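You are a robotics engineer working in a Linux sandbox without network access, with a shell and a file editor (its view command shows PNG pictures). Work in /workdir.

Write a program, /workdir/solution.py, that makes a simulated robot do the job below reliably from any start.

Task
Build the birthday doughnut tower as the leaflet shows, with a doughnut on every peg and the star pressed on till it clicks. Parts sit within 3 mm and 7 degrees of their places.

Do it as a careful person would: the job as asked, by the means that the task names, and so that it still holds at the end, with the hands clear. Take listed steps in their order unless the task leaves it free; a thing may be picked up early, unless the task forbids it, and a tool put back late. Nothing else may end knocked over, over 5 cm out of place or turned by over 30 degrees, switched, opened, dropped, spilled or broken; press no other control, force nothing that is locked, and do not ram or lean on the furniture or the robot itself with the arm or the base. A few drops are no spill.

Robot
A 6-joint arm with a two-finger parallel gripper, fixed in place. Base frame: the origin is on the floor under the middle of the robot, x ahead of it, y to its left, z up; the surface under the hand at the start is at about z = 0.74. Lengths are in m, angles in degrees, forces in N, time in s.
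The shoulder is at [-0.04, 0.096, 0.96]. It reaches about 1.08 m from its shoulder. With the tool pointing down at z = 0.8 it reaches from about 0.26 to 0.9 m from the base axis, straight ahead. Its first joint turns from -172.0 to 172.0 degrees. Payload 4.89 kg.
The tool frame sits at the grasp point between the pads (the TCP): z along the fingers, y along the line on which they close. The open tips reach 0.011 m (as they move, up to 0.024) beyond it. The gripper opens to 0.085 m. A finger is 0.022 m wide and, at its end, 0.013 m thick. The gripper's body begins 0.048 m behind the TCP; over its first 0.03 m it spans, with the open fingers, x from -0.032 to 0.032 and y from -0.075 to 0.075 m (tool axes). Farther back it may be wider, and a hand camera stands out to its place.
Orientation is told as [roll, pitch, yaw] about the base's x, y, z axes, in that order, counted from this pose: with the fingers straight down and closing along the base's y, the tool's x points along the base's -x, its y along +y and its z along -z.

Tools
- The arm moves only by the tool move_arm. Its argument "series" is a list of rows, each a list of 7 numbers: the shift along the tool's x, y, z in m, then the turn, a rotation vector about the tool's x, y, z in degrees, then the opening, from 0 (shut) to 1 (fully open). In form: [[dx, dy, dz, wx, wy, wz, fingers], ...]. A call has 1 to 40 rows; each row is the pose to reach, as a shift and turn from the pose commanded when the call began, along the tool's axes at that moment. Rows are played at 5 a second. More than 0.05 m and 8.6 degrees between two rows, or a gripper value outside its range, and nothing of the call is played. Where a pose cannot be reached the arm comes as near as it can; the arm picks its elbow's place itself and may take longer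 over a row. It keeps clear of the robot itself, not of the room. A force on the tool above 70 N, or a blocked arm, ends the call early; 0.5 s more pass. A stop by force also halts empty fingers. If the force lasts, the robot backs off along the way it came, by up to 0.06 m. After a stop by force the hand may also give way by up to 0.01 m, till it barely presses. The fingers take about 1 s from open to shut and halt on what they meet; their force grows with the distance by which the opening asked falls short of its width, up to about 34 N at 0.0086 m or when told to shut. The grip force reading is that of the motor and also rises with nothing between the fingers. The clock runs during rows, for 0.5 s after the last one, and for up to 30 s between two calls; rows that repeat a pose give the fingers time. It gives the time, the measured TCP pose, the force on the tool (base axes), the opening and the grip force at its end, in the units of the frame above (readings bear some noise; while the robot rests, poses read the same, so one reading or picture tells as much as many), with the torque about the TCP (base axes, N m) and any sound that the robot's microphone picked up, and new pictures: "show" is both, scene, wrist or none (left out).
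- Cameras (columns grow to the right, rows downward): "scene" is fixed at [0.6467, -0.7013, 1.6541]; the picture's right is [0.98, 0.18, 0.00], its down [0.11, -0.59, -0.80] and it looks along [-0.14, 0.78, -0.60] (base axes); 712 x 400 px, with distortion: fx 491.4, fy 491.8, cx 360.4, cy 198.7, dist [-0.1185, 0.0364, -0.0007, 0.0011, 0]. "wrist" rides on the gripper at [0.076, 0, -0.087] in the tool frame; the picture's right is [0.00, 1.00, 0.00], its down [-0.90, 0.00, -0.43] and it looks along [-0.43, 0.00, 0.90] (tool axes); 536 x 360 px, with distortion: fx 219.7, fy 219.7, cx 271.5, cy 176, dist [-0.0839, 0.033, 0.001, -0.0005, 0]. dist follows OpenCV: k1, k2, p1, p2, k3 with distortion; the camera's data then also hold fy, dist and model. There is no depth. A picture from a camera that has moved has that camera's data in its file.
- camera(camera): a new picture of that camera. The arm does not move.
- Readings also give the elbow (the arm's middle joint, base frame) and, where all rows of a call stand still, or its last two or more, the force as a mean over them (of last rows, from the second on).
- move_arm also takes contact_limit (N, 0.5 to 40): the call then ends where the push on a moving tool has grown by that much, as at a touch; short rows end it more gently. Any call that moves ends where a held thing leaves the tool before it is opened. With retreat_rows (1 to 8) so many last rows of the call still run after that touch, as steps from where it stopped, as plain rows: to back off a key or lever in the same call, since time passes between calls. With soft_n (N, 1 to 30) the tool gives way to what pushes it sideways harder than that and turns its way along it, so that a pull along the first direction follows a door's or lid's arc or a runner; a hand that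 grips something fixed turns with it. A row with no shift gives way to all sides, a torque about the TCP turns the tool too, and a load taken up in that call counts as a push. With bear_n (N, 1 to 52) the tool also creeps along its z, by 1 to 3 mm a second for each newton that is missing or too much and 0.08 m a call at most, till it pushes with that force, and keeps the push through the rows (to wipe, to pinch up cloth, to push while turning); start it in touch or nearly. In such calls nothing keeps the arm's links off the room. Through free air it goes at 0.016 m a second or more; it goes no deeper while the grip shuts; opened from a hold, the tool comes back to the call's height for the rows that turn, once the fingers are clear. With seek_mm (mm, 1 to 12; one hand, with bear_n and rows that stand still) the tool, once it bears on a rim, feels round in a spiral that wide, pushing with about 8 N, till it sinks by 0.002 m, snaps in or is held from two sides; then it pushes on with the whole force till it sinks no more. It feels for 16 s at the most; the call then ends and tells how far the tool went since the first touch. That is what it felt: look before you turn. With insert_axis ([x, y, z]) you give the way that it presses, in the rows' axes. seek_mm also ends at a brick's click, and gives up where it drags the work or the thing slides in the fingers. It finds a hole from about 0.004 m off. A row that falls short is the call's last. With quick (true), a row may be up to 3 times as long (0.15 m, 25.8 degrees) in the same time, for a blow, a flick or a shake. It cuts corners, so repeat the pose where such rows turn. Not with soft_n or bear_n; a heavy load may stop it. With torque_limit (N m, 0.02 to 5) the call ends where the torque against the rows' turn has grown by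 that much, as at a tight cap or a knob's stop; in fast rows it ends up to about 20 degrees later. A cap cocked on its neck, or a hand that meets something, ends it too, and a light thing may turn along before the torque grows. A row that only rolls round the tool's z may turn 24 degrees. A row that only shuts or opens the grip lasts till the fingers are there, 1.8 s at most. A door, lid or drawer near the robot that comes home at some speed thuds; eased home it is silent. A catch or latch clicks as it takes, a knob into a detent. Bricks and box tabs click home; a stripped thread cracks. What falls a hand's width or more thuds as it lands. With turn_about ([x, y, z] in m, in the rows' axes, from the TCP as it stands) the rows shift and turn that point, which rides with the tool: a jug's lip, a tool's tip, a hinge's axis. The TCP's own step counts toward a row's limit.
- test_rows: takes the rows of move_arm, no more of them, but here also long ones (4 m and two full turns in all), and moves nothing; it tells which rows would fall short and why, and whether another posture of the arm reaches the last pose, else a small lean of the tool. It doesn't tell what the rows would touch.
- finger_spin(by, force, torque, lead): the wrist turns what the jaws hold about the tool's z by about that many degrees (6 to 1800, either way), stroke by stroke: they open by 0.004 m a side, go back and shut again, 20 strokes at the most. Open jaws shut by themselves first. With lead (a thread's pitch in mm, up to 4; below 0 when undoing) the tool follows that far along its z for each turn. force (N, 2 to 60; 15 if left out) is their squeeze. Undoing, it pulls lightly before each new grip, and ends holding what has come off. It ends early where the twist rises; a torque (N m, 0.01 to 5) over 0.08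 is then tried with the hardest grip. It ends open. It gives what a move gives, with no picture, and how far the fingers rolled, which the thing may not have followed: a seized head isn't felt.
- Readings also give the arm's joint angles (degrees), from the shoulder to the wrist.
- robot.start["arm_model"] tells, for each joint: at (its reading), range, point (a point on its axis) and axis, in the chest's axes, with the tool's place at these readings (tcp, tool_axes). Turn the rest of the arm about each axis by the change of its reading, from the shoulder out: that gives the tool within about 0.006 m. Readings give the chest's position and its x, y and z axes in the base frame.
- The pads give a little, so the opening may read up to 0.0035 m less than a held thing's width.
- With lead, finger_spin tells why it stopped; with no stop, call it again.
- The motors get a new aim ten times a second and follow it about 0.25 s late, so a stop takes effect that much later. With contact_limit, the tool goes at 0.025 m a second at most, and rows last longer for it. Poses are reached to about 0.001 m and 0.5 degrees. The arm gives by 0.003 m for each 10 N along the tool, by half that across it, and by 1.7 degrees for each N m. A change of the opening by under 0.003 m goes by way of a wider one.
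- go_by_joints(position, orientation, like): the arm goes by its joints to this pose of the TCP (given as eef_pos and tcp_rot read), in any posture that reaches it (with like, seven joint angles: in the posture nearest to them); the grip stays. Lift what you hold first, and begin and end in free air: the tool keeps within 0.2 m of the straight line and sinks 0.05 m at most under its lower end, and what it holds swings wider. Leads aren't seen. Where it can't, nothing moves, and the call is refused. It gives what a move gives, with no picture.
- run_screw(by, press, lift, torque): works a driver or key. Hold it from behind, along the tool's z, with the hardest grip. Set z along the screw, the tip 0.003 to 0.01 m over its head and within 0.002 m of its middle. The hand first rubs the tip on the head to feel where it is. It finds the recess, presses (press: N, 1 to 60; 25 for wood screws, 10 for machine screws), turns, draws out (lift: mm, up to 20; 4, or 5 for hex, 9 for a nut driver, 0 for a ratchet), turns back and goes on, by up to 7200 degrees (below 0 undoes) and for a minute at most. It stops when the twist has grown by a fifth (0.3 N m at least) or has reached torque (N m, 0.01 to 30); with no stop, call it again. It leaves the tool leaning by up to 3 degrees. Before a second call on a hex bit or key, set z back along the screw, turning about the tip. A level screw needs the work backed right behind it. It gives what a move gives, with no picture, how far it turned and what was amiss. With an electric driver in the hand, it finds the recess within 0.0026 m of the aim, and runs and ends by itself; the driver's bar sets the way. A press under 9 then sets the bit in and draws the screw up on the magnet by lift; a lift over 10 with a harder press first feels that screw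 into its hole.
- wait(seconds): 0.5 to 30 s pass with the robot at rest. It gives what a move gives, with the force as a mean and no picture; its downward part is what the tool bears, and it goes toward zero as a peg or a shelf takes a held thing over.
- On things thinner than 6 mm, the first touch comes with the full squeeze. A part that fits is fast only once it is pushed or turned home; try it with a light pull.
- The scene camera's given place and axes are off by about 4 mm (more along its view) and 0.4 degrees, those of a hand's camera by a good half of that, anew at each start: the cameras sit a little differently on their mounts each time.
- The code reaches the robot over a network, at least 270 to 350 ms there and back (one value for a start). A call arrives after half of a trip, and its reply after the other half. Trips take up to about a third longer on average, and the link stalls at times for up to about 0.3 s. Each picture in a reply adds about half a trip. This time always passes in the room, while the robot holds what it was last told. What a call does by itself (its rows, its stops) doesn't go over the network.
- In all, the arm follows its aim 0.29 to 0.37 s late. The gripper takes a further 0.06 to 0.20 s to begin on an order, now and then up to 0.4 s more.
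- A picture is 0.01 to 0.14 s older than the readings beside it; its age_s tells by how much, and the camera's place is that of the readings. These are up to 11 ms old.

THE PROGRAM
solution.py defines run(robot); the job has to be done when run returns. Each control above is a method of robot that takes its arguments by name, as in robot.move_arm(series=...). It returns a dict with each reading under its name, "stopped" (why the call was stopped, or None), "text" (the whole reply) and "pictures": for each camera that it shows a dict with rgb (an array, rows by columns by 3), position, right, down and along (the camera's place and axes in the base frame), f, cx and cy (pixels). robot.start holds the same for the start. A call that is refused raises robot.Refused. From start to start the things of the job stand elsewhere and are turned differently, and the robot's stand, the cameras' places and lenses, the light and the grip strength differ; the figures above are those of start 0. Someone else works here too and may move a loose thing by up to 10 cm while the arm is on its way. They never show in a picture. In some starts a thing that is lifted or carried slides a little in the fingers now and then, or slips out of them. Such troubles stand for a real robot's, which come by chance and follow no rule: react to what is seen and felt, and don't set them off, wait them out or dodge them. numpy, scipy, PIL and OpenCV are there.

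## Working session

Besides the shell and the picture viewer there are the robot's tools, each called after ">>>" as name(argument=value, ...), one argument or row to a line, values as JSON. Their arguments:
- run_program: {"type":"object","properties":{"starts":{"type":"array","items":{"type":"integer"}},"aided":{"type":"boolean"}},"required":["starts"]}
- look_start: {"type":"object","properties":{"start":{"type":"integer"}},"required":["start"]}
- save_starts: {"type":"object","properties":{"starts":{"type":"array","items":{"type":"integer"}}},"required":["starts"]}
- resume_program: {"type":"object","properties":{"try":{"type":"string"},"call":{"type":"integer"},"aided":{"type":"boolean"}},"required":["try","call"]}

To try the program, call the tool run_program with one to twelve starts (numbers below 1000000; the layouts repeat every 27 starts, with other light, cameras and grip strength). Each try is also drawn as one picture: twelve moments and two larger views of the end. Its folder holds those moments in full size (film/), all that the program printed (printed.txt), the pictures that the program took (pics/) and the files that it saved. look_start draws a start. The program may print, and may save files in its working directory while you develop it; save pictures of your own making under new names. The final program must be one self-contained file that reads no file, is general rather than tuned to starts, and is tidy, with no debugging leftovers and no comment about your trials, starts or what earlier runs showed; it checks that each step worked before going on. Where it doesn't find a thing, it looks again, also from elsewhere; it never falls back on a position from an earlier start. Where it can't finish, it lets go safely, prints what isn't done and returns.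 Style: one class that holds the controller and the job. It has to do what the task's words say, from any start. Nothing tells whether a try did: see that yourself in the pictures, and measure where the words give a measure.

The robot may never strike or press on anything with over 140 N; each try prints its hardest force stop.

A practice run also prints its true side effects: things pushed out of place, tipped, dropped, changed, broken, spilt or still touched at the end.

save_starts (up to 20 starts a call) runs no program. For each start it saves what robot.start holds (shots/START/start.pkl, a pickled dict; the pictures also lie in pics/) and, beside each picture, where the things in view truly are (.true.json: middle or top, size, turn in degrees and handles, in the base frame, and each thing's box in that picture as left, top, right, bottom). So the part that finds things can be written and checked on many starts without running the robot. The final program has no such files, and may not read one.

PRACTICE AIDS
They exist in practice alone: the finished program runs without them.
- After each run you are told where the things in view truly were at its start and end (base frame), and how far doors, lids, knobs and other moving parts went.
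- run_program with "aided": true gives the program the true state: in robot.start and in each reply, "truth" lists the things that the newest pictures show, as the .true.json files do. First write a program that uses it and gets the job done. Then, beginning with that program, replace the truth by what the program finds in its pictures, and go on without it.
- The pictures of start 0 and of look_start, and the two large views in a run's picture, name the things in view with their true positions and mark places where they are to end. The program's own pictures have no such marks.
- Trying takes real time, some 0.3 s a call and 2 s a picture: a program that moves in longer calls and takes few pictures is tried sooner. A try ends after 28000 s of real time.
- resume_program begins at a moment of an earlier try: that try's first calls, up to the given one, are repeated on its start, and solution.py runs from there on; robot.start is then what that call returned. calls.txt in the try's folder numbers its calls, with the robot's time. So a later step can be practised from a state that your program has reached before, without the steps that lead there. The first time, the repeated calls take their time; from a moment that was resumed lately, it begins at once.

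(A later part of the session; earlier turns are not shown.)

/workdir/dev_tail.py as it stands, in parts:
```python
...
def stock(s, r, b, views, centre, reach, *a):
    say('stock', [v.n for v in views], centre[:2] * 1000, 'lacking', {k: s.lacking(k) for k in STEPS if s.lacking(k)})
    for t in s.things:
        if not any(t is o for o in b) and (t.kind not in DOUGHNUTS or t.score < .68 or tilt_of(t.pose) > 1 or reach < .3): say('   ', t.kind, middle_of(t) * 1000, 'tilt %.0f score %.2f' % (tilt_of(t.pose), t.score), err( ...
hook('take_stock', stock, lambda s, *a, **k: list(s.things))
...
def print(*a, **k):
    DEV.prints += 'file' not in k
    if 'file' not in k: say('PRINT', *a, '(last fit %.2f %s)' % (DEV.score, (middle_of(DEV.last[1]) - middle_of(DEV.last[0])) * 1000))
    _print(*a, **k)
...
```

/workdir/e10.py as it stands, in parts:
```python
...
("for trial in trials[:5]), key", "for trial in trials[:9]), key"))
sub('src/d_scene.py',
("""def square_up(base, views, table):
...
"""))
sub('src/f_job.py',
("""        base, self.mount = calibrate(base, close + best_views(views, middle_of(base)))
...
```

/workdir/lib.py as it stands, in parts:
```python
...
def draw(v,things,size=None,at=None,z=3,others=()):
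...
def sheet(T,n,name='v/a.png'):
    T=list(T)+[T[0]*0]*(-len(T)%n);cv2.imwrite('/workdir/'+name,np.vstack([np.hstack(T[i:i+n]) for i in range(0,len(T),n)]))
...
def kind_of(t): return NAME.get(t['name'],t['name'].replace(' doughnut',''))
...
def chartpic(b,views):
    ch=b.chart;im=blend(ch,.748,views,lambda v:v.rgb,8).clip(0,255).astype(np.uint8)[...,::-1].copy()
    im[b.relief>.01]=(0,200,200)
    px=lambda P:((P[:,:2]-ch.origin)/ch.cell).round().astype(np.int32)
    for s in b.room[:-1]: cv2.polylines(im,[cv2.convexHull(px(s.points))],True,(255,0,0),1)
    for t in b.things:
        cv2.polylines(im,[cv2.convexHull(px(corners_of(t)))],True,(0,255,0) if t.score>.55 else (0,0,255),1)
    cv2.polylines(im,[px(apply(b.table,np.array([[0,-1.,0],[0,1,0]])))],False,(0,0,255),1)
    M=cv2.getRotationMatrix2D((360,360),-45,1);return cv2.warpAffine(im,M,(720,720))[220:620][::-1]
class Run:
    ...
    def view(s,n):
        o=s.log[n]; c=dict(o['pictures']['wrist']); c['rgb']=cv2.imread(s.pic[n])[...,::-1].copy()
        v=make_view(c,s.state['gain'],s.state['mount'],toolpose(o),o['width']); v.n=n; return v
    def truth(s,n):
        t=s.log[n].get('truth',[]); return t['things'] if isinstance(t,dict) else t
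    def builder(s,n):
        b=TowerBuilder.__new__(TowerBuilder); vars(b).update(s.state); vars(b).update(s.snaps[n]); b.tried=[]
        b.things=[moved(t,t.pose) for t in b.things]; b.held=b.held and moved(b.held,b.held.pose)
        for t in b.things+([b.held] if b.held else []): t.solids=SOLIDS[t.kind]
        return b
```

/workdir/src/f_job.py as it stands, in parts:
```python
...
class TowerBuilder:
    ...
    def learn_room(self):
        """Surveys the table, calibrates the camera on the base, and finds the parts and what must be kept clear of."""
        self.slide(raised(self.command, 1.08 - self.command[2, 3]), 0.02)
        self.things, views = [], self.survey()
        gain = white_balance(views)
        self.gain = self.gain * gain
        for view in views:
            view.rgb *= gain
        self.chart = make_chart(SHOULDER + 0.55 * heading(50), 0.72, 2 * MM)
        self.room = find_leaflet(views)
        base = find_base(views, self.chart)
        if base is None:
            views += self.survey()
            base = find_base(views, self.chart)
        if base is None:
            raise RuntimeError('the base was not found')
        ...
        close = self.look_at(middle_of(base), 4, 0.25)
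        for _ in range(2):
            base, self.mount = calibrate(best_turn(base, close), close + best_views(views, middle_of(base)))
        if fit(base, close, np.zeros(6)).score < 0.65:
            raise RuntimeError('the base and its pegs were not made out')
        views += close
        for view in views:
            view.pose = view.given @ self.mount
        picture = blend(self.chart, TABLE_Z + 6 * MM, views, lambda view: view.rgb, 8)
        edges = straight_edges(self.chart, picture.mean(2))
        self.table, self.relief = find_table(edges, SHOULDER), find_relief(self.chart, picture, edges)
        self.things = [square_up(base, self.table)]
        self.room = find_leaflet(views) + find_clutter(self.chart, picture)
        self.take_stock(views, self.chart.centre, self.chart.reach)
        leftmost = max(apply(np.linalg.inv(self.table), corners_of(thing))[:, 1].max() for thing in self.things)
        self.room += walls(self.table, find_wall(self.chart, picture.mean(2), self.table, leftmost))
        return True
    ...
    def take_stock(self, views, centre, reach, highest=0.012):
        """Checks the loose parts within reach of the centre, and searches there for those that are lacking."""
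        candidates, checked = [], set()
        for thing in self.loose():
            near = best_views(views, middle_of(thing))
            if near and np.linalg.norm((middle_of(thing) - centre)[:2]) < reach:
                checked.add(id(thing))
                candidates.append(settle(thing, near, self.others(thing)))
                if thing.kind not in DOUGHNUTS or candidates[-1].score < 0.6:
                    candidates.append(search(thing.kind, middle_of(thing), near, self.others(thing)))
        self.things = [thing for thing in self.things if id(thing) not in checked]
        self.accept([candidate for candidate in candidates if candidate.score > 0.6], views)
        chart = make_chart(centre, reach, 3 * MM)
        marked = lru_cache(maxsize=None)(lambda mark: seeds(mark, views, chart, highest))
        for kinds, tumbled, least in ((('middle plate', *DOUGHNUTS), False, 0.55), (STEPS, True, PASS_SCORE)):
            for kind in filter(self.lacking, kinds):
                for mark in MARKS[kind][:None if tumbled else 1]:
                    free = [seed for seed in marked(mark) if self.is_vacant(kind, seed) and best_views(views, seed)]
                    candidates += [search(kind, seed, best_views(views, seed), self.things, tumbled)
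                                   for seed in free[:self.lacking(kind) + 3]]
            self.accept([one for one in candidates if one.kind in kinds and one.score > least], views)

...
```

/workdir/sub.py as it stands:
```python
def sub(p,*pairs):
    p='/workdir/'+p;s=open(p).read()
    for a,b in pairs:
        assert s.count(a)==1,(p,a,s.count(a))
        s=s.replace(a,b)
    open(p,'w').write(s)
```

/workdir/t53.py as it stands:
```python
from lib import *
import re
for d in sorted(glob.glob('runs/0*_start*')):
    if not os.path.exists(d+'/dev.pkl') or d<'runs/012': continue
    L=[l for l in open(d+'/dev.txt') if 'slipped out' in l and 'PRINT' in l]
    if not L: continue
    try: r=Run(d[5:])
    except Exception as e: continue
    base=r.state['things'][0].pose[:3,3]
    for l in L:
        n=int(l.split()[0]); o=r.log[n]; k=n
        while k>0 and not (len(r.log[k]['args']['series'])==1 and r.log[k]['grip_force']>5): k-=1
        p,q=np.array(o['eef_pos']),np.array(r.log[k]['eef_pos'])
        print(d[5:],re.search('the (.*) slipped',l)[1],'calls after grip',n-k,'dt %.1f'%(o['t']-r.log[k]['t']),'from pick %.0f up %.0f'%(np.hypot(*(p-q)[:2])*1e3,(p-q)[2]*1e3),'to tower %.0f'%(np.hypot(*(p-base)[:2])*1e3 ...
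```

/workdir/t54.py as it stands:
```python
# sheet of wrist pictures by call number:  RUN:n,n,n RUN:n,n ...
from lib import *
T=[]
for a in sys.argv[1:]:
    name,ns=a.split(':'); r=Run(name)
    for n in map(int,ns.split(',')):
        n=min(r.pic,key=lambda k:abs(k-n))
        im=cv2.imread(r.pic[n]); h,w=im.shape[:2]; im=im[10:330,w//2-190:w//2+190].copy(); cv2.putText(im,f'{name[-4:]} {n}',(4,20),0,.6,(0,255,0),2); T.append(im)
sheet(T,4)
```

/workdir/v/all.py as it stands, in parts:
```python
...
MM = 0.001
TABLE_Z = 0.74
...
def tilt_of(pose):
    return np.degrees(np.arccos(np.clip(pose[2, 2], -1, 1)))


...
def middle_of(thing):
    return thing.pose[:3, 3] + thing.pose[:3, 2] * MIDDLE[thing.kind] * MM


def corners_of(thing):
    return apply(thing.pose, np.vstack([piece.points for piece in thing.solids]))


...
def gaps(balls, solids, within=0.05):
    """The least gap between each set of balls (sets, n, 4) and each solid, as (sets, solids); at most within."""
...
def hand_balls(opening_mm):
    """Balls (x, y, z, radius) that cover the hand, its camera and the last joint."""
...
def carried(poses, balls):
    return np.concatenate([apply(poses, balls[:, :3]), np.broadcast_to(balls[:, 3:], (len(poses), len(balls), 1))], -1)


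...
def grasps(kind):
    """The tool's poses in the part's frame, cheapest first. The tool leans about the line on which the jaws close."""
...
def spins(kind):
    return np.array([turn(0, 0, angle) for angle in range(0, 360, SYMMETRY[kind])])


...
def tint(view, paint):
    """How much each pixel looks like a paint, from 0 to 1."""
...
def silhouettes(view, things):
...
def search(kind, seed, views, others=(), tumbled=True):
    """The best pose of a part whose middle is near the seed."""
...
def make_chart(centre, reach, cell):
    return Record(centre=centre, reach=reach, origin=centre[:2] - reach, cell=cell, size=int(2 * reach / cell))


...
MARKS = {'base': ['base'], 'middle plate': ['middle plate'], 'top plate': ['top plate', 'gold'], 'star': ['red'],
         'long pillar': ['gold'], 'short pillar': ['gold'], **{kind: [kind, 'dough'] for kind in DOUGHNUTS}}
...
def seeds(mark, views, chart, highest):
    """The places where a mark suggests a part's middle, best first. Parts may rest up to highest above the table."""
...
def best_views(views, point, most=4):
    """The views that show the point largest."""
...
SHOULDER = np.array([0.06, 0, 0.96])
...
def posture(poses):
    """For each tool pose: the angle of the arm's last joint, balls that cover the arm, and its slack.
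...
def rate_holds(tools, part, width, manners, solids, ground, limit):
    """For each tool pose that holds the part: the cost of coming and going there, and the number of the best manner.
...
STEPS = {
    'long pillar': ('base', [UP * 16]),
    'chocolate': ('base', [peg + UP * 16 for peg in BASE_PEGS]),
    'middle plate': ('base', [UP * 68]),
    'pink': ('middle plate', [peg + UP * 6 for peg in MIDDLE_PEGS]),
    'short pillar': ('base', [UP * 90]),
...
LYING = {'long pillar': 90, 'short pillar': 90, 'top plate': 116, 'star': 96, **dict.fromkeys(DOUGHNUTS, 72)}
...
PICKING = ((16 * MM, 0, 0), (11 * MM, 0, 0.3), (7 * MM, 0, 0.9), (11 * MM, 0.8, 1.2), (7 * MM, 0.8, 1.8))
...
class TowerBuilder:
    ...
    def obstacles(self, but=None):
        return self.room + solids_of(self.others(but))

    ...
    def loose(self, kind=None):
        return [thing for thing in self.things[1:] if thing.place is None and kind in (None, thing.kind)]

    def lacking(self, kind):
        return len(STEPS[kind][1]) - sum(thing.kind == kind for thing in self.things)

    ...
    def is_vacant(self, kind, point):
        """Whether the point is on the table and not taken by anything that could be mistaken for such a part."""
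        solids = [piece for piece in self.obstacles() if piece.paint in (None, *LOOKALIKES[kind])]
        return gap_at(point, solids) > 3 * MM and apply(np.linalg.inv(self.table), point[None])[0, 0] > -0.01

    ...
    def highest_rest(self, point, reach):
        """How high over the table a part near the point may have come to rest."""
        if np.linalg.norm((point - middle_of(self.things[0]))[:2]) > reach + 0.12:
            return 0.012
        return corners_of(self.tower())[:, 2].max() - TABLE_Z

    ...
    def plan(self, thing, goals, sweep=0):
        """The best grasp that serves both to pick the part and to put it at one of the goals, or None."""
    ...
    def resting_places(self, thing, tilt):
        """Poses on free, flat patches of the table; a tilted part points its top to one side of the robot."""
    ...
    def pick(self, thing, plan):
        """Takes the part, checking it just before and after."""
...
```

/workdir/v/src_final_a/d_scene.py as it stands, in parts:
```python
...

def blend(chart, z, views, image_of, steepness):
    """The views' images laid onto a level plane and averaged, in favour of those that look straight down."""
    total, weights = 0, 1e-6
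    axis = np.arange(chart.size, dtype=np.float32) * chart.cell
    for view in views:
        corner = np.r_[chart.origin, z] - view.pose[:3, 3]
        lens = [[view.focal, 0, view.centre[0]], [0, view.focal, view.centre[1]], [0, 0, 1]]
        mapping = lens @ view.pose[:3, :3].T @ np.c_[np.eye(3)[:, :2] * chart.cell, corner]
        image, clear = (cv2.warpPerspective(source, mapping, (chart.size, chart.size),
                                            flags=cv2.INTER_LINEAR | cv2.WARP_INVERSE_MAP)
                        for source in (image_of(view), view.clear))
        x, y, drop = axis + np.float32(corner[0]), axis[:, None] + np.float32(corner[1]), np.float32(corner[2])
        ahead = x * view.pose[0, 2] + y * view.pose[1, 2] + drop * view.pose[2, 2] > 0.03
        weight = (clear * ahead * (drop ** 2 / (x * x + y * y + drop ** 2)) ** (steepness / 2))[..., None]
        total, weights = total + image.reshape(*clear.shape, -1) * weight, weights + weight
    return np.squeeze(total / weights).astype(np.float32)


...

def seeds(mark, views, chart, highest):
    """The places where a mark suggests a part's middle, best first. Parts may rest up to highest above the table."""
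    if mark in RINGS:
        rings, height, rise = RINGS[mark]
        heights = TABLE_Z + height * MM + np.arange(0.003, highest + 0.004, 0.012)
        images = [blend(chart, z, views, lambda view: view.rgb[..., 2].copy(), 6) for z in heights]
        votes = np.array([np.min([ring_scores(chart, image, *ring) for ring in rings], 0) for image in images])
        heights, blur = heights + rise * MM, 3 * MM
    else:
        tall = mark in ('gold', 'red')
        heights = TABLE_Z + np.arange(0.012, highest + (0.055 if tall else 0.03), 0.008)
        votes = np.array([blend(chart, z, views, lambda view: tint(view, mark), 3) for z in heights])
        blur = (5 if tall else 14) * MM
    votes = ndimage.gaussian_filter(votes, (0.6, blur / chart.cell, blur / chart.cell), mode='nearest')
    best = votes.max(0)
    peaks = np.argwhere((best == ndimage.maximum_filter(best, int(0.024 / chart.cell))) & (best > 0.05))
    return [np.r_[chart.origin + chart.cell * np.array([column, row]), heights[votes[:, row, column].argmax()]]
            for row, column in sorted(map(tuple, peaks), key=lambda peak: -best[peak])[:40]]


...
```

View /workdir/runs/023_start3505/film.png

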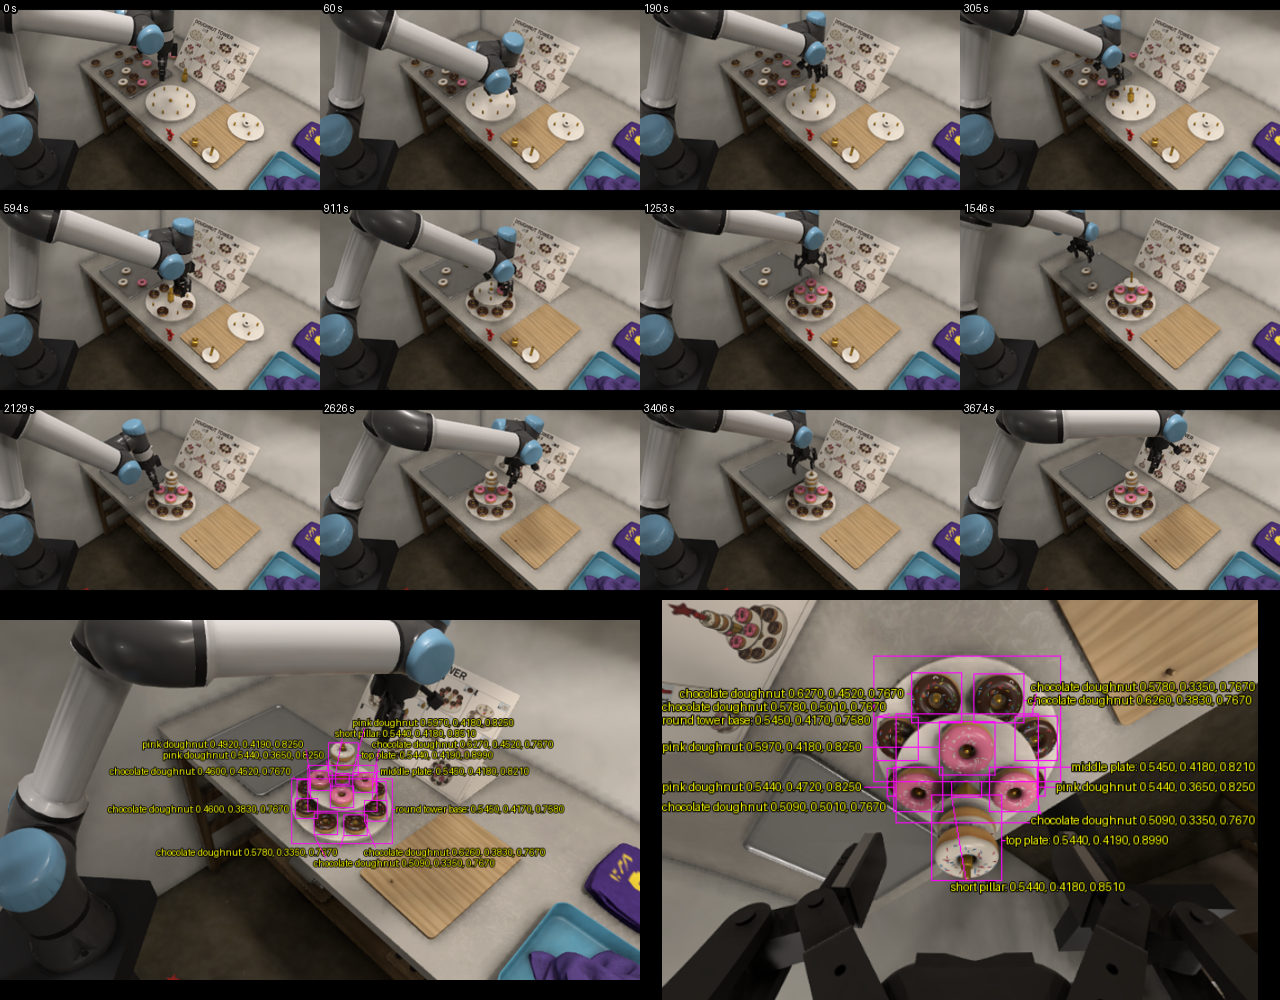

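```bash
cd /workdir && python t53.py 2>&1 | grep -v ^023; grep -l slipped runs/0{19,20,22}*/printed.txt | xargs grep slipped | cut -c1-100
```

```text
012_start11 long pillar calls after grip 3 dt 8.1 from pick 305 up 42 to tower 0 stopped in row 17: 17
014_start14 long pillar calls after grip 3 dt 8.9 from pick 453 up 54 to tower 4  21
014_start14 long pillar calls after grip 3 dt 9.9 from pick 6 up 63 to tower 1 stopped in row 26: 31
014_start15 chocolate calls after grip 1 dt 2.5 from pick 0 up 25 to tower 436 stopped in row 5:  5
017_start52 white calls after grip 3 dt 5.9 from pick 2 up 86 to tower 287 stopped in row 8:  24
018_start47 middle plate calls after grip 1 dt 2.4 from pick 1 up 26 to tower 301 stopped in row 5:  5
018_start47 top plate calls after grip 3 dt 7.8 from pick 64 up 139 to tower 195 stopped in row 12: 24
018_start90 top plate calls after grip 3 dt 8.1 from pick 298 up 153 to tower 92 stopped in row 16: 20
021_start2706 pink calls after grip 3 dt 6.5 from pick 32 up 92 to tower 293 stopped in row 9:  23
021_start2710 short pillar calls after grip 3 dt 6.6 from pick 18 up 91 to tower 461 stopped in row 9:  28
021_start2710 short pillar calls after grip 3 dt 7.9 from pick 161 up 113 to tower 320 stopped in row 15: 33
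021_start2721 middle plate calls after grip 3 dt 7.5 from pick 220 up 144 to tower 68 stopped in row 15: 20
021_start2726 long pillar calls after grip 3 dt 10.7 from pick 324 up 70 to tower 6 stopped in row 28: 28
runs/019_start1003/printed.txt:Setback: the long pillar slipped out of the fingers.
runs/019_start1003/printed.txt:Setback: the middle plate slipped out of the fingers.
runs/020_start5403/printed.txt:Setback: the middle plate slipped out of the fingers.
runs/020_start5403/printed.txt:Setback: the top plate slipped out of the fingers.
runs/020_start5403/printed.txt:Setback: the top plate slipped out of the fingers.
runs/020_start5403/printed.txt:Setback: the star slipped out of the fingers.
runs/022_start8102/printed.txt:Setback: the white slipped out of the fingers.
runs/022_start8104/printed.txt:Setback: the top plate slipped out of the fingers.
runs/022_start8104/printed.txt:Setback: the star slipped out of the fingers.
runs/022_start8112/printed.txt:Setback: the middle plate slipped out of the fingers.
runs/022_start8126/printed.txt:Setback: the pink slipped out of the fingers.
runs/022_start8126/printed.txt:Setback: the white slipped out of the fingers.
```

```bash
cd /workdir && sed -n '/^469 /,$p' runs/023_start3511/dev.txt | cut -c1-150 | head -50; python t54.py 023_start3511:491,493,495,497,520,522,524,526
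```

```text
469  1484  210 stock [465, 467, 469] [244.6 898.5] lacking {'pink': 1}
469  1484  210     pink [244.1 898.6 752.1] tilt 0 score 0.86 ERR [0.1 0.6 0.7] tilt 0/0
469  1484  211 plan pink [244.1 898.6 752.1] cost 1.0+0.3+0.2 w 55/71/64 tilts 15 15 tcp [-4.1  0.  26.7]
472  1492  211   standoff score 0.88 [-0.1  0.4 -0.5] ERR [-0.1  0.9  0.2] tilt 1/0
476  1501  211   grip w 55.0 d [-0.1  0.  -0.2] [-0.  -0.1  0. ] score 0.04 ERR [-0.2  0.  -0.6] tilt 0/0
479  1514  211   grip w 55.0 d [-0.   0.  -0.1] [ 0.   0.3 -0. ] score 0.07 ERR [-1.3  0.2 -0.3] tilt 0/0
479  1514  212   tower True score 0.75 [-0.3  0.3]
481  1518  212   lower 3 N: 0.5 [-0.2  0.6] [0.3, -0.6, 0.9]
482  1520  212   centred after 1 [ 0.2 -0.2  1.8]
486  1527  212   sits True pink 1 [-0.  -0.2  0.4] tilt 0 yaw 40.3 score 0.84 ERR [0.4 1.5 0.2] tilt 0/0
492  1546  213 stock [488, 490, 492] [244.1 898.6] lacking {'pink': 1}
511  1602  234 stock [495, 497, 499, 501, 503, 505, 507, 509, 511] [413.5 421.3] lacking {'pink': 1}
511  1602  234     top plate [615.2  91.3 793.3] tilt 0 score 0.95 ERR [0.2 0.3 0.8] tilt 0/0
511  1602  234     star [627.9 283.9 752.2] tilt 106 score 0.82 
511  1602  234     short pillar [491.9 163.7 752.9] tilt 90 score 0.77 ERR [-0.5  0.4  0.9] tilt 90/90 yaw 3.7
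519  1650  250 stock [513, 515, 517, 519] [509.1 382.5] lacking {'pink': 1}
519  1650  250     star [627.8 284.  752.1] tilt 104 score 0.87 
535  1707  274 stock [521, 523, 525, 527, 529, 531, 533, 535] [413.5 421.3] lacking {'pink': 1}
535  1707  274     top plate [615.1  91.  793.3] tilt 0 score 0.95 ERR [0.1 0.  0.8] tilt 0/0
535  1707  274     star [628.1 284.2 751.8] tilt 105 score 0.85 
535  1707  274     short pillar [491.8 163.9 752. ] tilt 87 score 0.67 ERR [-0.6  0.6  0.2] tilt 87/90 yaw 1.5
543  1757  288 stock [537, 539, 541, 543] [509.1 382.5] lacking {'pink': 1}
543  1757  288     star [628.1 284.1 751.9] tilt 104 score 0.89 
561  1820  308 stock [545, 547, 549, 551, 553, 555, 557, 559, 561] [413.5 421.3] lacking {}
561  1820  308     top plate [615.3  91.4 793.1] tilt 0 score 0.95 ERR [0.3 0.4 0.6] tilt 0/0
561  1820  308     star [628.  283.9 752.4] tilt 105 score 0.81 
561  1820  308     short pillar [492.1 163.7 752.2] tilt 89 score 0.77 ERR [-0.4  0.4  0.3] tilt 89/90 yaw 4.3
561  1820  308     pink [661.7 787.  770.5] tilt 7 score 0.42 
567  1858  317 stock [563, 565, 567] [661.7 787. ] lacking {'pink': 1}
573  1882  323 stock [569, 571, 573] [661.7 787. ] lacking {'pink': 1}
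589  1930  341 stock [575, 577, 579, 581, 583, 585, 587, 589] [413.5 421.3] lacking {'pink': 1}
589  1930  341     top plate [615.2  91.2 793. ] tilt 0 score 0.95 ERR [0.2 0.2 0.5] tilt 0/0
589  1930  341     star [627.9 284.2 752.2] tilt 105 score 0.83 
589  1930  341     short pillar [491.9 164.  752. ] tilt 88 score 0.67 ERR [-0.6  0.6  0.2] tilt 88/90 yaw 3.0
597  1974  353 stock [591, 593, 595, 597] [509.1 382.5] lacking {'pink': 1}
597  1974  353     star [628.4 284.9 748.6] tilt 103 score 0.90 
615  2035  375 stock [599, 601, 603, 605, 607, 609, 611, 613, 615] [413.5 421.3] lacking {'pink': 1}
615  2035  375     top plate [615.3  91.3 793.4] tilt 0 score 0.94 ERR [0.3 0.3 0.9] tilt 0/0
615  2035  375     star [628.  284.  752.1] tilt 106 score 0.81 
615  2035  375     short pillar [491.9 163.7 752.5] tilt 89 score 0.76 ERR [-0.6  0.4  0.6] tilt 89/90 yaw 3.5
623  2082  388 stock [617, 619, 621, 623] [509.1 382.5] lacking {'pink': 1}
623  2082  388     star [628.1 284.1 752.1] tilt 105 score 0.87 
639  2137  408 stock [625, 627, 629, 631, 633, 635, 637, 639] [413.5 421.3] lacking {'pink': 1}
639  2137  408     top plate [615.1  91.2 793.6] tilt 0 score 0.95 ERR [0.1 0.2 1.1] tilt 0/0
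639  2137  408     star [628.  284.  752.6] tilt 105 score 0.84 
639  2137  408     short pillar [491.8 163.9 752.4] tilt 89 score 0.66 ERR [-0.6  0.6  0.5] tilt 89/90 yaw 2.2
647  2182  422 stock [641, 643, 645, 647] [509.1 382.5] lacking {'pink': 1}
647  2182  422     star [627.8 283.9 752.3] tilt 105 score 0.88 
665  2245  444 stock [649, 651, 653, 655, 657, 659, 661, 663, 665] [413.5 421.3] lacking {'pink': 1}
665  2245  444     top plate [615.1  91.2 793.3] tilt 0 score 0.94 ERR [0.1 0.2 0.8] tilt 0/0
```

View /workdir/v/a.png

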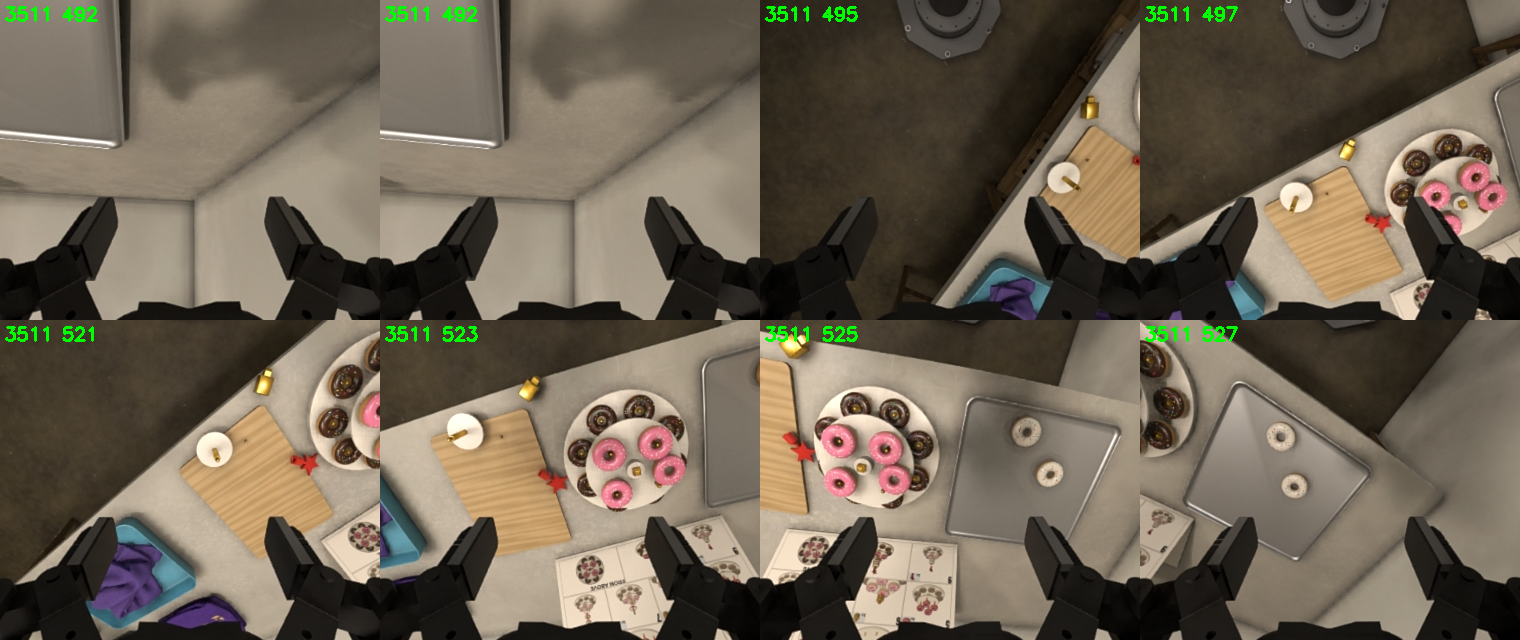

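```bash
cd /workdir && cat > t55.py <<'E'
# offline take_stock debugging: RUN n,n,n kind x,y reach
from lib import *
r=Run(sys.argv[1]); ns=list(map(int,sys.argv[2].split(','))); kind=sys.argv[3].replace('_',' ')
b=r.builder(ns[-1]); views=[r.view(n) for n in ns]
c=np.r_[np.array(list(map(float,sys.argv[4].split(','))))/1000,TABLE_Z+.02]; reach=float(sys.argv[5])
print('lacking',{k:b.lacking(k) for k in STEPS if b.lacking(k)})
for t in r.truth(ns[-1]):
    if kind_of(t)==kind: print('true',np.array(t['centre'])*1000,t['tilt'])
hi=b.highest_rest(c,reach); chart=make_chart(c,reach,3*MM); out=[]
for mark in MARKS[kind]:
    for s in seeds(mark,views,chart,hi)[:10]:
        ok=b.is_vacant(kind,s) and bool(best_views(views,s))
        if ok:
            t0=time.time(); f=search(kind,s,best_views(views,s),b.things); out.append(f)
            print(mark,s*1000,'->',middle_of(f)*1000,'tilt %.0f score %.2f'%(tilt_of(f.pose),f.score),b.is_vacant(kind,middle_of(f)),'%.1fs'%(time.time()-t0))
        else: print(mark,s*1000,'taken')
out.sort(key=lambda f:-f.score)
if out: sheet([draw(v,[f],360,z=2,others=b.things) for f in out[:2] for v in views],len(views))
E
python t55.py 023_start3511 513,515,517,519 pink 509,382 .2; python - <<'E'
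import os; os.chdir('/workdir')
from lib import *
r=Run('023_start3511')
for n in (513,515,517,519,523,525): print(n,[(np.round(np.array(t['centre'])*1000),t['tilt']) for t in r.truth(n) if 'pink' in t['name']])
b=r.builder(519)
print([(middle_of(t)*1000,t.place) for t in b.things if t.kind=='pink'])
E
```

```text
lacking {'pink': 1}
true [481. 431. 825.] 0
true [456. 382. 825.] 0
true [509. 328. 825.] 0
pink [705. 269. 816.] taken
pink [480. 380. 752.] -> [496.57 380.89 787.6 ] tilt 78 score 0.33 True 1.1s
pink [462. 395. 832.] taken
pink [510. 329. 832.] taken
pink [561. 380. 832.] taken
pink [519. 371. 872.] -> [519.83 376.69 863.17] tilt 19 score 0.20 True 1.0s
pink [522. 449. 752.] -> [521.66 460.83 761.61] tilt 48 score 0.01 False 1.3s
pink [675. 578. 776.] -> [667.76 592.2  777.01] tilt 35 score 0.10 True 0.6s
pink [633. 254. 752.] -> [614.93 264.34 754.31] tilt 0 score 0.03 False 1.2s
pink [420. 578. 752.] -> [419.84 554.73 761.48] tilt 0 score 0.02 True 1.0s
dough [705. 272. 800.] taken
dough [309. 578. 776.] -> [293.18 575.31 785.69] tilt 46 score 0.05 True 0.7s
dough [483. 182. 768.] -> [481.71 166.75 769.19] tilt 88 score 0.17 True 1.3s
dough [507. 383. 840.] -> [495.73 394.12 839.29] tilt 76 score 0.27 True 1.1s
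dough [471. 467. 776.] taken
dough [423. 422. 760.] taken
dough [591. 347. 768.] taken
dough [594. 314. 824.] -> [583.91 309.99 828.21] tilt 80 score 0.00 True 0.9s
dough [471. 296. 760.] taken
dough [597. 404. 752.] -> [606.24 396.76 781.15] tilt 76 score 0.08 True 1.4s
513 [(array([481., 431., 825.]), 0), (array([456., 382., 825.]), 0), (array([509., 328., 825.]), 0)]
515 [(array([481., 431., 825.]), 0), (array([456., 382., 825.]), 0), (array([509., 328., 825.]), 0)]
517 [(array([481., 431., 825.]), 0), (array([456., 382., 825.]), 0), (array([509., 328., 825.]), 0)]
519 [(array([481., 431., 825.]), 0), (array([456., 382., 825.]), 0), (array([509., 328., 825.]), 0)]
523 [(array([481., 431., 825.]), 0), (array([456., 382., 825.]), 0), (array([509., 328., 825.]), 0)]
525 [(array([481., 431., 825.]), 0), (array([456., 382., 825.]), 0), (array([509., 328., 825.]), 0)]
[(array([562.27, 382.36, 825.2 ]), 2), (array([456.27, 382.39, 825.2 ]), 0), (array([509.25, 329.38, 825.2 ]), 1)]
```

View /workdir/v/a.png

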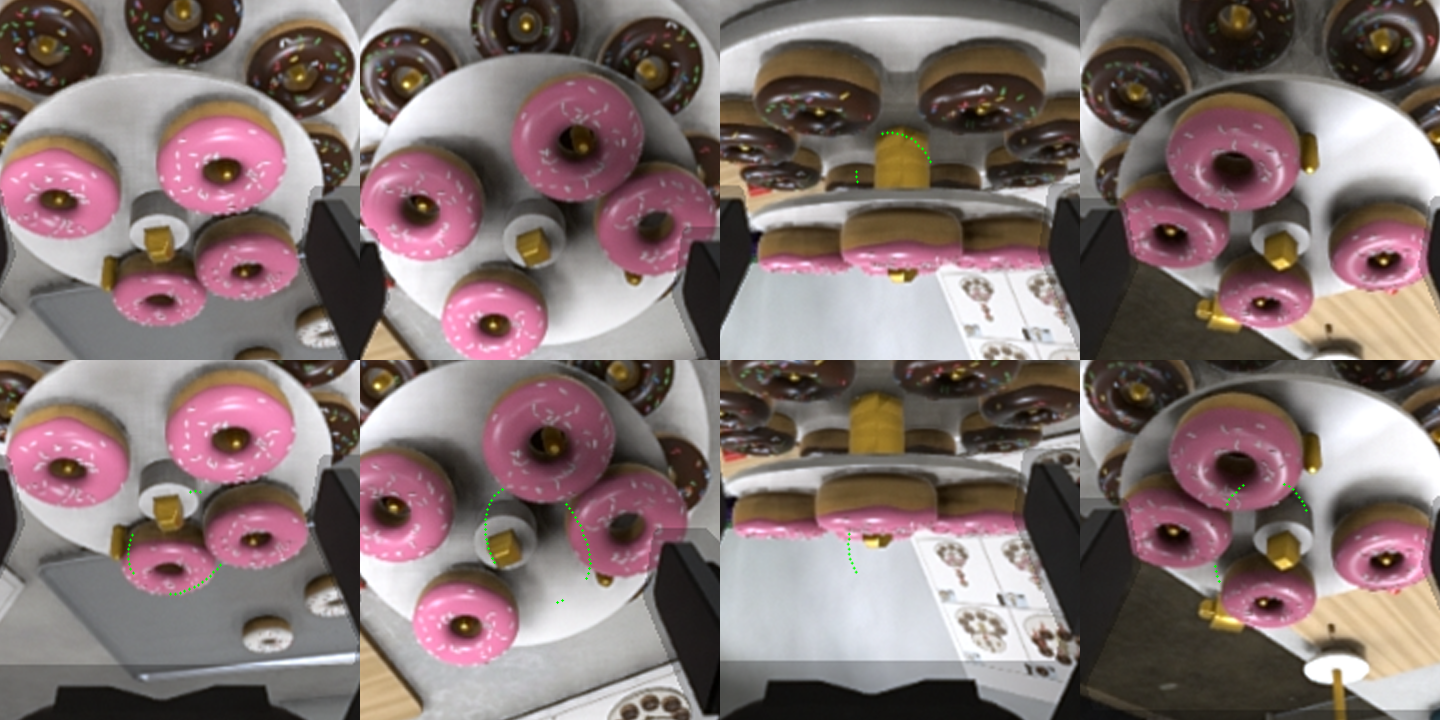

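```bash
cd /workdir && cat > t56.py <<'E'
# why no grasp: RUN n kind
from lib import *
r=Run(sys.argv[1]); n=int(sys.argv[2]); kind=sys.argv[3].replace('_',' ')
b=r.builder(min(k for k in r.snaps if k>n)); 
th=b.loose(kind)[0]; print(middle_of(th)*1000,'tilt',tilt_of(th.pose),'axis',th.pose[:3,2],'y',th.pose[:3,1],'r',np.linalg.norm((middle_of(th)-SHOULDER)[:2]),'base',b.things[0].pose[:3,3], 'low',corners_of(th)[:,2].min())
solids=b.obstacles(but=th); rows=[]
for g in grasps(kind):
    tools=th.pose@spins(kind)@g.pose
    arm=posture(tools); shut=hand_balls(round(g.width/MM))
    low=(tools[:,2,:3]@shut[:,:3].T-shut[:,3]).min(1)+tools[:,2,3]-np.clip(corners_of(th)[:,2].min(),TABLE_Z,TABLE_Z+.012)
    gap=gaps(carried(tools,shut),solids,.02).min(1)
    c,m=rate_holds(tools,th,g.width,PICKING,solids,b.ground,np.inf)
    for i,t in enumerate(tools):
        if t[2,2]<.05 and abs(t[2,1])<.75 and low[i]>-.002:
            rows.append((min(gap[i]*1e3,low[i]*1e3,arm.slack[i]*10),g.width*1e3,g.cost,180-tilt_of(t),t[2,1],arm.slack[i],arm.roll[i],low[i]*1e3,gap[i]*1e3,c[i]))
rows.sort(reverse=True); print('worst w cost tilt jawz slack roll low gap rate'); print(np.array(rows[:14])); print(len(rows),'finite',sum(np.isfinite(x[-1]) for x in rows))
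b.tier=list(range(len(STEPS[kind][1])))
for name,goals in (('goal',b.goals(kind)[0]),('up',b.resting_places(th,0)),('lying',b.resting_places(th,LYING.get(kind,0)))):
    p=b.plan(th,goals); print(name,len(goals),p and (p.grasp.cost,p.pick.cost,p.put.cost))
E
python t56.py 023_start3515 493 short_pillar; python t56.py 023_start3519 551 star
```

```text
[466.44 287.48 751.72] tilt 87.83328332313957 axis [ 0.62 -0.78  0.04] y [-0.03  0.02  1.  ] r 0.4978350272685953 base [0.58 0.38 0.74] low 0.7395465535029524
worst w cost tilt jawz slack roll low gap rate
[[   5.78   12.      4.37    5.38    0.01    1.     65.32    5.78    6.11     inf]
 [   5.78   12.      4.37    5.38   -0.01    1.   -114.68    5.78    6.11     inf]
 [   3.42   12.      4.12   12.85   -0.01    1.   -118.77    3.82    3.42     inf]
 [   3.42   12.      4.12   12.85    0.01    1.     61.23    3.82    3.42     inf]
 [   2.     12.      3.87   20.34    0.01    1.     56.85    2.      3.41     inf]
 [   2.     12.      3.87   20.34   -0.01    1.   -123.15    2.      3.41     inf]
 [   1.81   12.      2.95   35.34    0.01    1.     47.5     1.81    2.98     inf]
 [   1.81   12.      2.95   35.34   -0.01    1.   -132.5     1.81    2.98     inf]
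 [   1.1    12.      2.7    42.84    0.01    1.     42.01    1.1     3.16     inf]
 [   1.1    12.      2.7    42.84   -0.01    1.   -137.99    1.1     3.16     inf]
 [   0.86   24.      4.32    2.27    0.01    1.     71.35   10.23    0.86     inf]
 [   0.86   24.      4.32    2.27   -0.01    1.   -108.65   10.23    0.86     inf]
 [   0.85   24.      3.9     2.27    0.01    1.     71.92   10.04    0.85     inf]
 [   0.85   24.      3.9     2.27   -0.01    1.   -108.08   10.04    0.85     inf]]
143 finite 0
goal 1 None
up 6 None
lying 6 None
[680.34 323.71 757.4 ] tilt 113.56589908026048 axis [ 0.86 -0.32 -0.4 ] y [0.43 0.02 0.9 ] r 0.6997216454101055 base [0.54 0.34 0.74] low 0.7406747089336537
worst w cost tilt jawz slack roll low gap rate
[[  -1.03   17.6     4.62   45.41    0.38    0.52 -145.55   15.59   -1.03     inf]
 [  -1.03   17.6     4.62   45.41   -0.38    0.52   34.45   15.59   -1.03     inf]
 [  -1.12   17.6     4.37   51.87    0.38   -0.04 -146.82   15.12   -1.12     inf]
 [  -1.12   17.6     4.37   51.87   -0.38   -0.04   33.18   15.12   -1.12     inf]
 [  -1.31   17.6     4.45   39.23    0.38    0.85 -144.65   13.61   -1.31     inf]
 [  -1.31   17.6     4.45   39.23   -0.38    1.     35.35   13.61   -1.31     inf]
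 [  -1.35   17.6     4.2    45.41    0.38    0.47 -145.69   12.58   -1.35     inf]
 [  -1.35   17.6     4.2    45.41   -0.38    0.47   34.31   12.58   -1.35     inf]
 [  -1.39   17.6     3.95   51.87    0.38   -0.09 -146.93   11.67   -1.39     inf]
 [  -1.39   17.6     3.95   51.87   -0.38   -0.09   33.07   11.67   -1.39     inf]
 [  -1.44   17.6     4.87   39.23    0.38    0.86 -144.5    16.14   -1.44     inf]
 [  -1.44   17.6     4.87   39.23   -0.38    1.     35.5    16.14   -1.44     inf]
 [  -1.6    17.6     5.12   33.5     0.38    0.88 -144.02   12.74   -1.6      inf]
 [  -1.6    17.6     5.12   33.5    -0.38    1.     35.98   12.74   -1.6      inf]]
178 finite 0
goal 1 None
up 6 None
lying 6 None
```

```bash
cd /workdir && cp -r src v/src_final_c && python - <<'E'
from sub import sub
sub('src/d_scene.py',
('''def blend(chart, z, views, image_of, steepness):
    """The views' images laid onto a level plane and averaged, in favour of those that look straight down."""''',
'''def blend(chart, z, views, images, steepness):
    """An image for each view, laid onto a level plane and averaged in favour of the views that look straight down."""'''),
('''    for view in views:
        corner = np.r_[chart.origin, z]''','''    for view, image in zip(views, images):
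        corner = np.r_[chart.origin, z]'''),
('for source in (image_of(view), view.clear))','for source in (image, view.clear))'),
('''def seeds(mark, views, chart, highest):
    """The places where a mark suggests a part's middle, best first. Parts may rest up to highest above the table."""''',
'''def unexplained(view, paint, known):
    """The view's tint of a paint, without what the known things account for."""
    image = tint(view, paint).copy()
    for shape in silhouettes(view, known):
        if shape.paint == paint:
            cv2.fillConvexPoly(image, shape.corners.round().astype(np.int32), 0)
    return image


def seeds(mark, views, chart, highest, known=()):
    """The places where a mark suggests a part's middle, best first. Parts may rest up to highest above the table."""'''),
('''        images = [blend(chart, z, views, lambda view: view.rgb[..., 2].copy(), 6) for z in heights]
''','''        images = [blend(chart, z, views, [view.rgb[..., 2].copy() for view in views], 6) for z in heights]
'''),
('''        tall = mark in ('gold', 'red')
''','''        tall, images = mark in ('gold', 'red'), [unexplained(view, mark, known) for view in views]
'''),
('blend(chart, z, views, lambda view: tint(view, mark), 3)','blend(chart, z, views, images, 3)'))
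sub('src/f_job.py',
('views, lambda view: view.rgb, 8)','views, [view.rgb for view in views], 8)'),
('''        marked = lru_cache(maxsize=None)(lambda mark: seeds(mark, views, chart, highest))
''',''),
('''                    free = [seed for seed in marked(mark) if self.is_vacant(kind, seed) and best_views(views, seed)]
''','''                    free = [seed for seed in seeds(mark, views, chart, highest, self.things)
                            if self.is_vacant(kind, seed) and best_views(views, seed)]
'''))
sub('t55.py',('seeds(mark,views,chart,hi)','seeds(mark,views,chart,hi,b.things)'))
sub('lib.py',('lambda v:v.rgb,8','[v.rgb for v in views],8'))
E
python t55.py 023_start3511 513,515,517,519 pink 509,382 .2 | head -9;  python t55.py 023_start3507 348,350,352 middle_plate 498,475 .22;  python t55.py 023_start3501 562,564,566 white 361,442 .22
```

```text
lacking {'pink': 1}
true [481. 431. 825.] 0
true [456. 382. 825.] 0
true [509. 328. 825.] 0
pink [480. 434. 832.] -> [480.85 431.9  826.54] tilt 0 score 0.89 True 1.3s
pink [675. 578. 776.] -> [667.76 592.2  777.01] tilt 35 score 0.10 True 0.6s
pink [420. 578. 752.] -> [419.84 554.73 761.48] tilt 0 score 0.02 True 1.2s
pink [705. 380. 840.] -> [720.35 365.43 832.9 ] tilt 52 score 0.00 True 0.4s
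pink [633. 401. 872.] -> [616.51 403.36 863.2 ] tilt 24 score 0.23 True 0.3s
lacking {'middle plate': 1}
true [581. 437. 789.] 20
middle plate [572. 444. 785.] -> [576.55 441.52 789.24] tilt 0 score 0.28 True 1.2s
middle plate [635. 621. 797.] -> [642.92 618.48 805.61] tilt 0 score 0.16 True 1.1s
middle plate [560. 471. 845.] -> [570.94 467.82 840.81] tilt 0 score 0.22 True 1.1s
middle plate [473. 402. 773.] -> [478.35 390.43 756.87] tilt 0 score 0.21 False 1.8s
middle plate [509. 330. 761.] -> [508.38 332.67 752.32] tilt 0 score 0.15 True 1.5s
middle plate [371. 495. 773.] -> [369.   490.74 758.95] tilt 0 score 0.27 False 1.4s
middle plate [533. 417. 797.] -> [540.24 404.19 807.91] tilt 0 score 0.16 True 1.2s
middle plate [629. 522. 797.] -> [625.78 522.44 791.69] tilt 0 score 0.27 True 1.5s
middle plate [395. 384. 845.] -> [410.14 385.95 838.09] tilt 0 score 0.26 True 0.5s
middle plate [353. 618. 845.] -> [342.5  612.07 840.12] tilt 0 score 0.19 True 1.4s
lacking {'white': 2}
white [186. 537. 755.] -> [185.07 538.4  756.65] tilt 0 score 0.83 True 1.7s
white [195. 516. 791.] -> [187.05 531.22 780.19] tilt 45 score 0.50 True 1.5s
white [468. 426. 911.] -> [461.79 425.79 905.9 ] tilt 67 score 0.57 True 0.5s
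white [306. 444. 755.] taken
white [366. 498. 827.] taken
white [450. 405. 911.] -> [437.5  421.18 907.99] tilt 79 score 0.66 True 0.6s
white [420. 375. 791.] -> [401.42 384.01 788.59] tilt 86 score 0.36 True 1.2s
white [447. 351. 755.] -> [431.58 366.07 780.85] tilt 85 score 0.29 True 1.4s
white [390. 504. 815.] taken
white [300. 417. 827.] -> [292.29 435.94 827.85] tilt 85 score 0.60 False 1.6s
dough [321. 591. 752.] -> [320.64 580.85 762.97] tilt 80 score 0.28 True 1.2s
dough [402. 519. 880.] -> [392.3  503.02 884.84] tilt 64 score 0.46 True 0.8s
dough [357. 444. 912.] -> [360.41 429.35 918.21] tilt 77 score 0.40 True 0.9s
dough [537. 594. 752.] -> [552.37 605.16 784.84] tilt 79 score 0.38 True 1.2s
dough [162. 453. 752.] -> [159.24 463.44 769.91] tilt 81 score 0.20 True 1.6s
dough [288. 471. 888.] -> [295.48 464.45 892.87] tilt 80 score 0.38 True 1.0s
dough [330. 501. 920.] -> [332.3  501.06 909.97] tilt 78 score 0.49 True 0.7s
dough [288. 447. 856.] -> [290.61 451.85 861.25] tilt 87 score 0.42 True 1.5s
dough [294. 507. 840.] -> [292.95 502.54 832.29] tilt 51 score 0.38 True 1.5s
dough [471. 222. 760.] -> [453.47 215.95 781.73] tilt 39 score 0.21 True 1.5s
```

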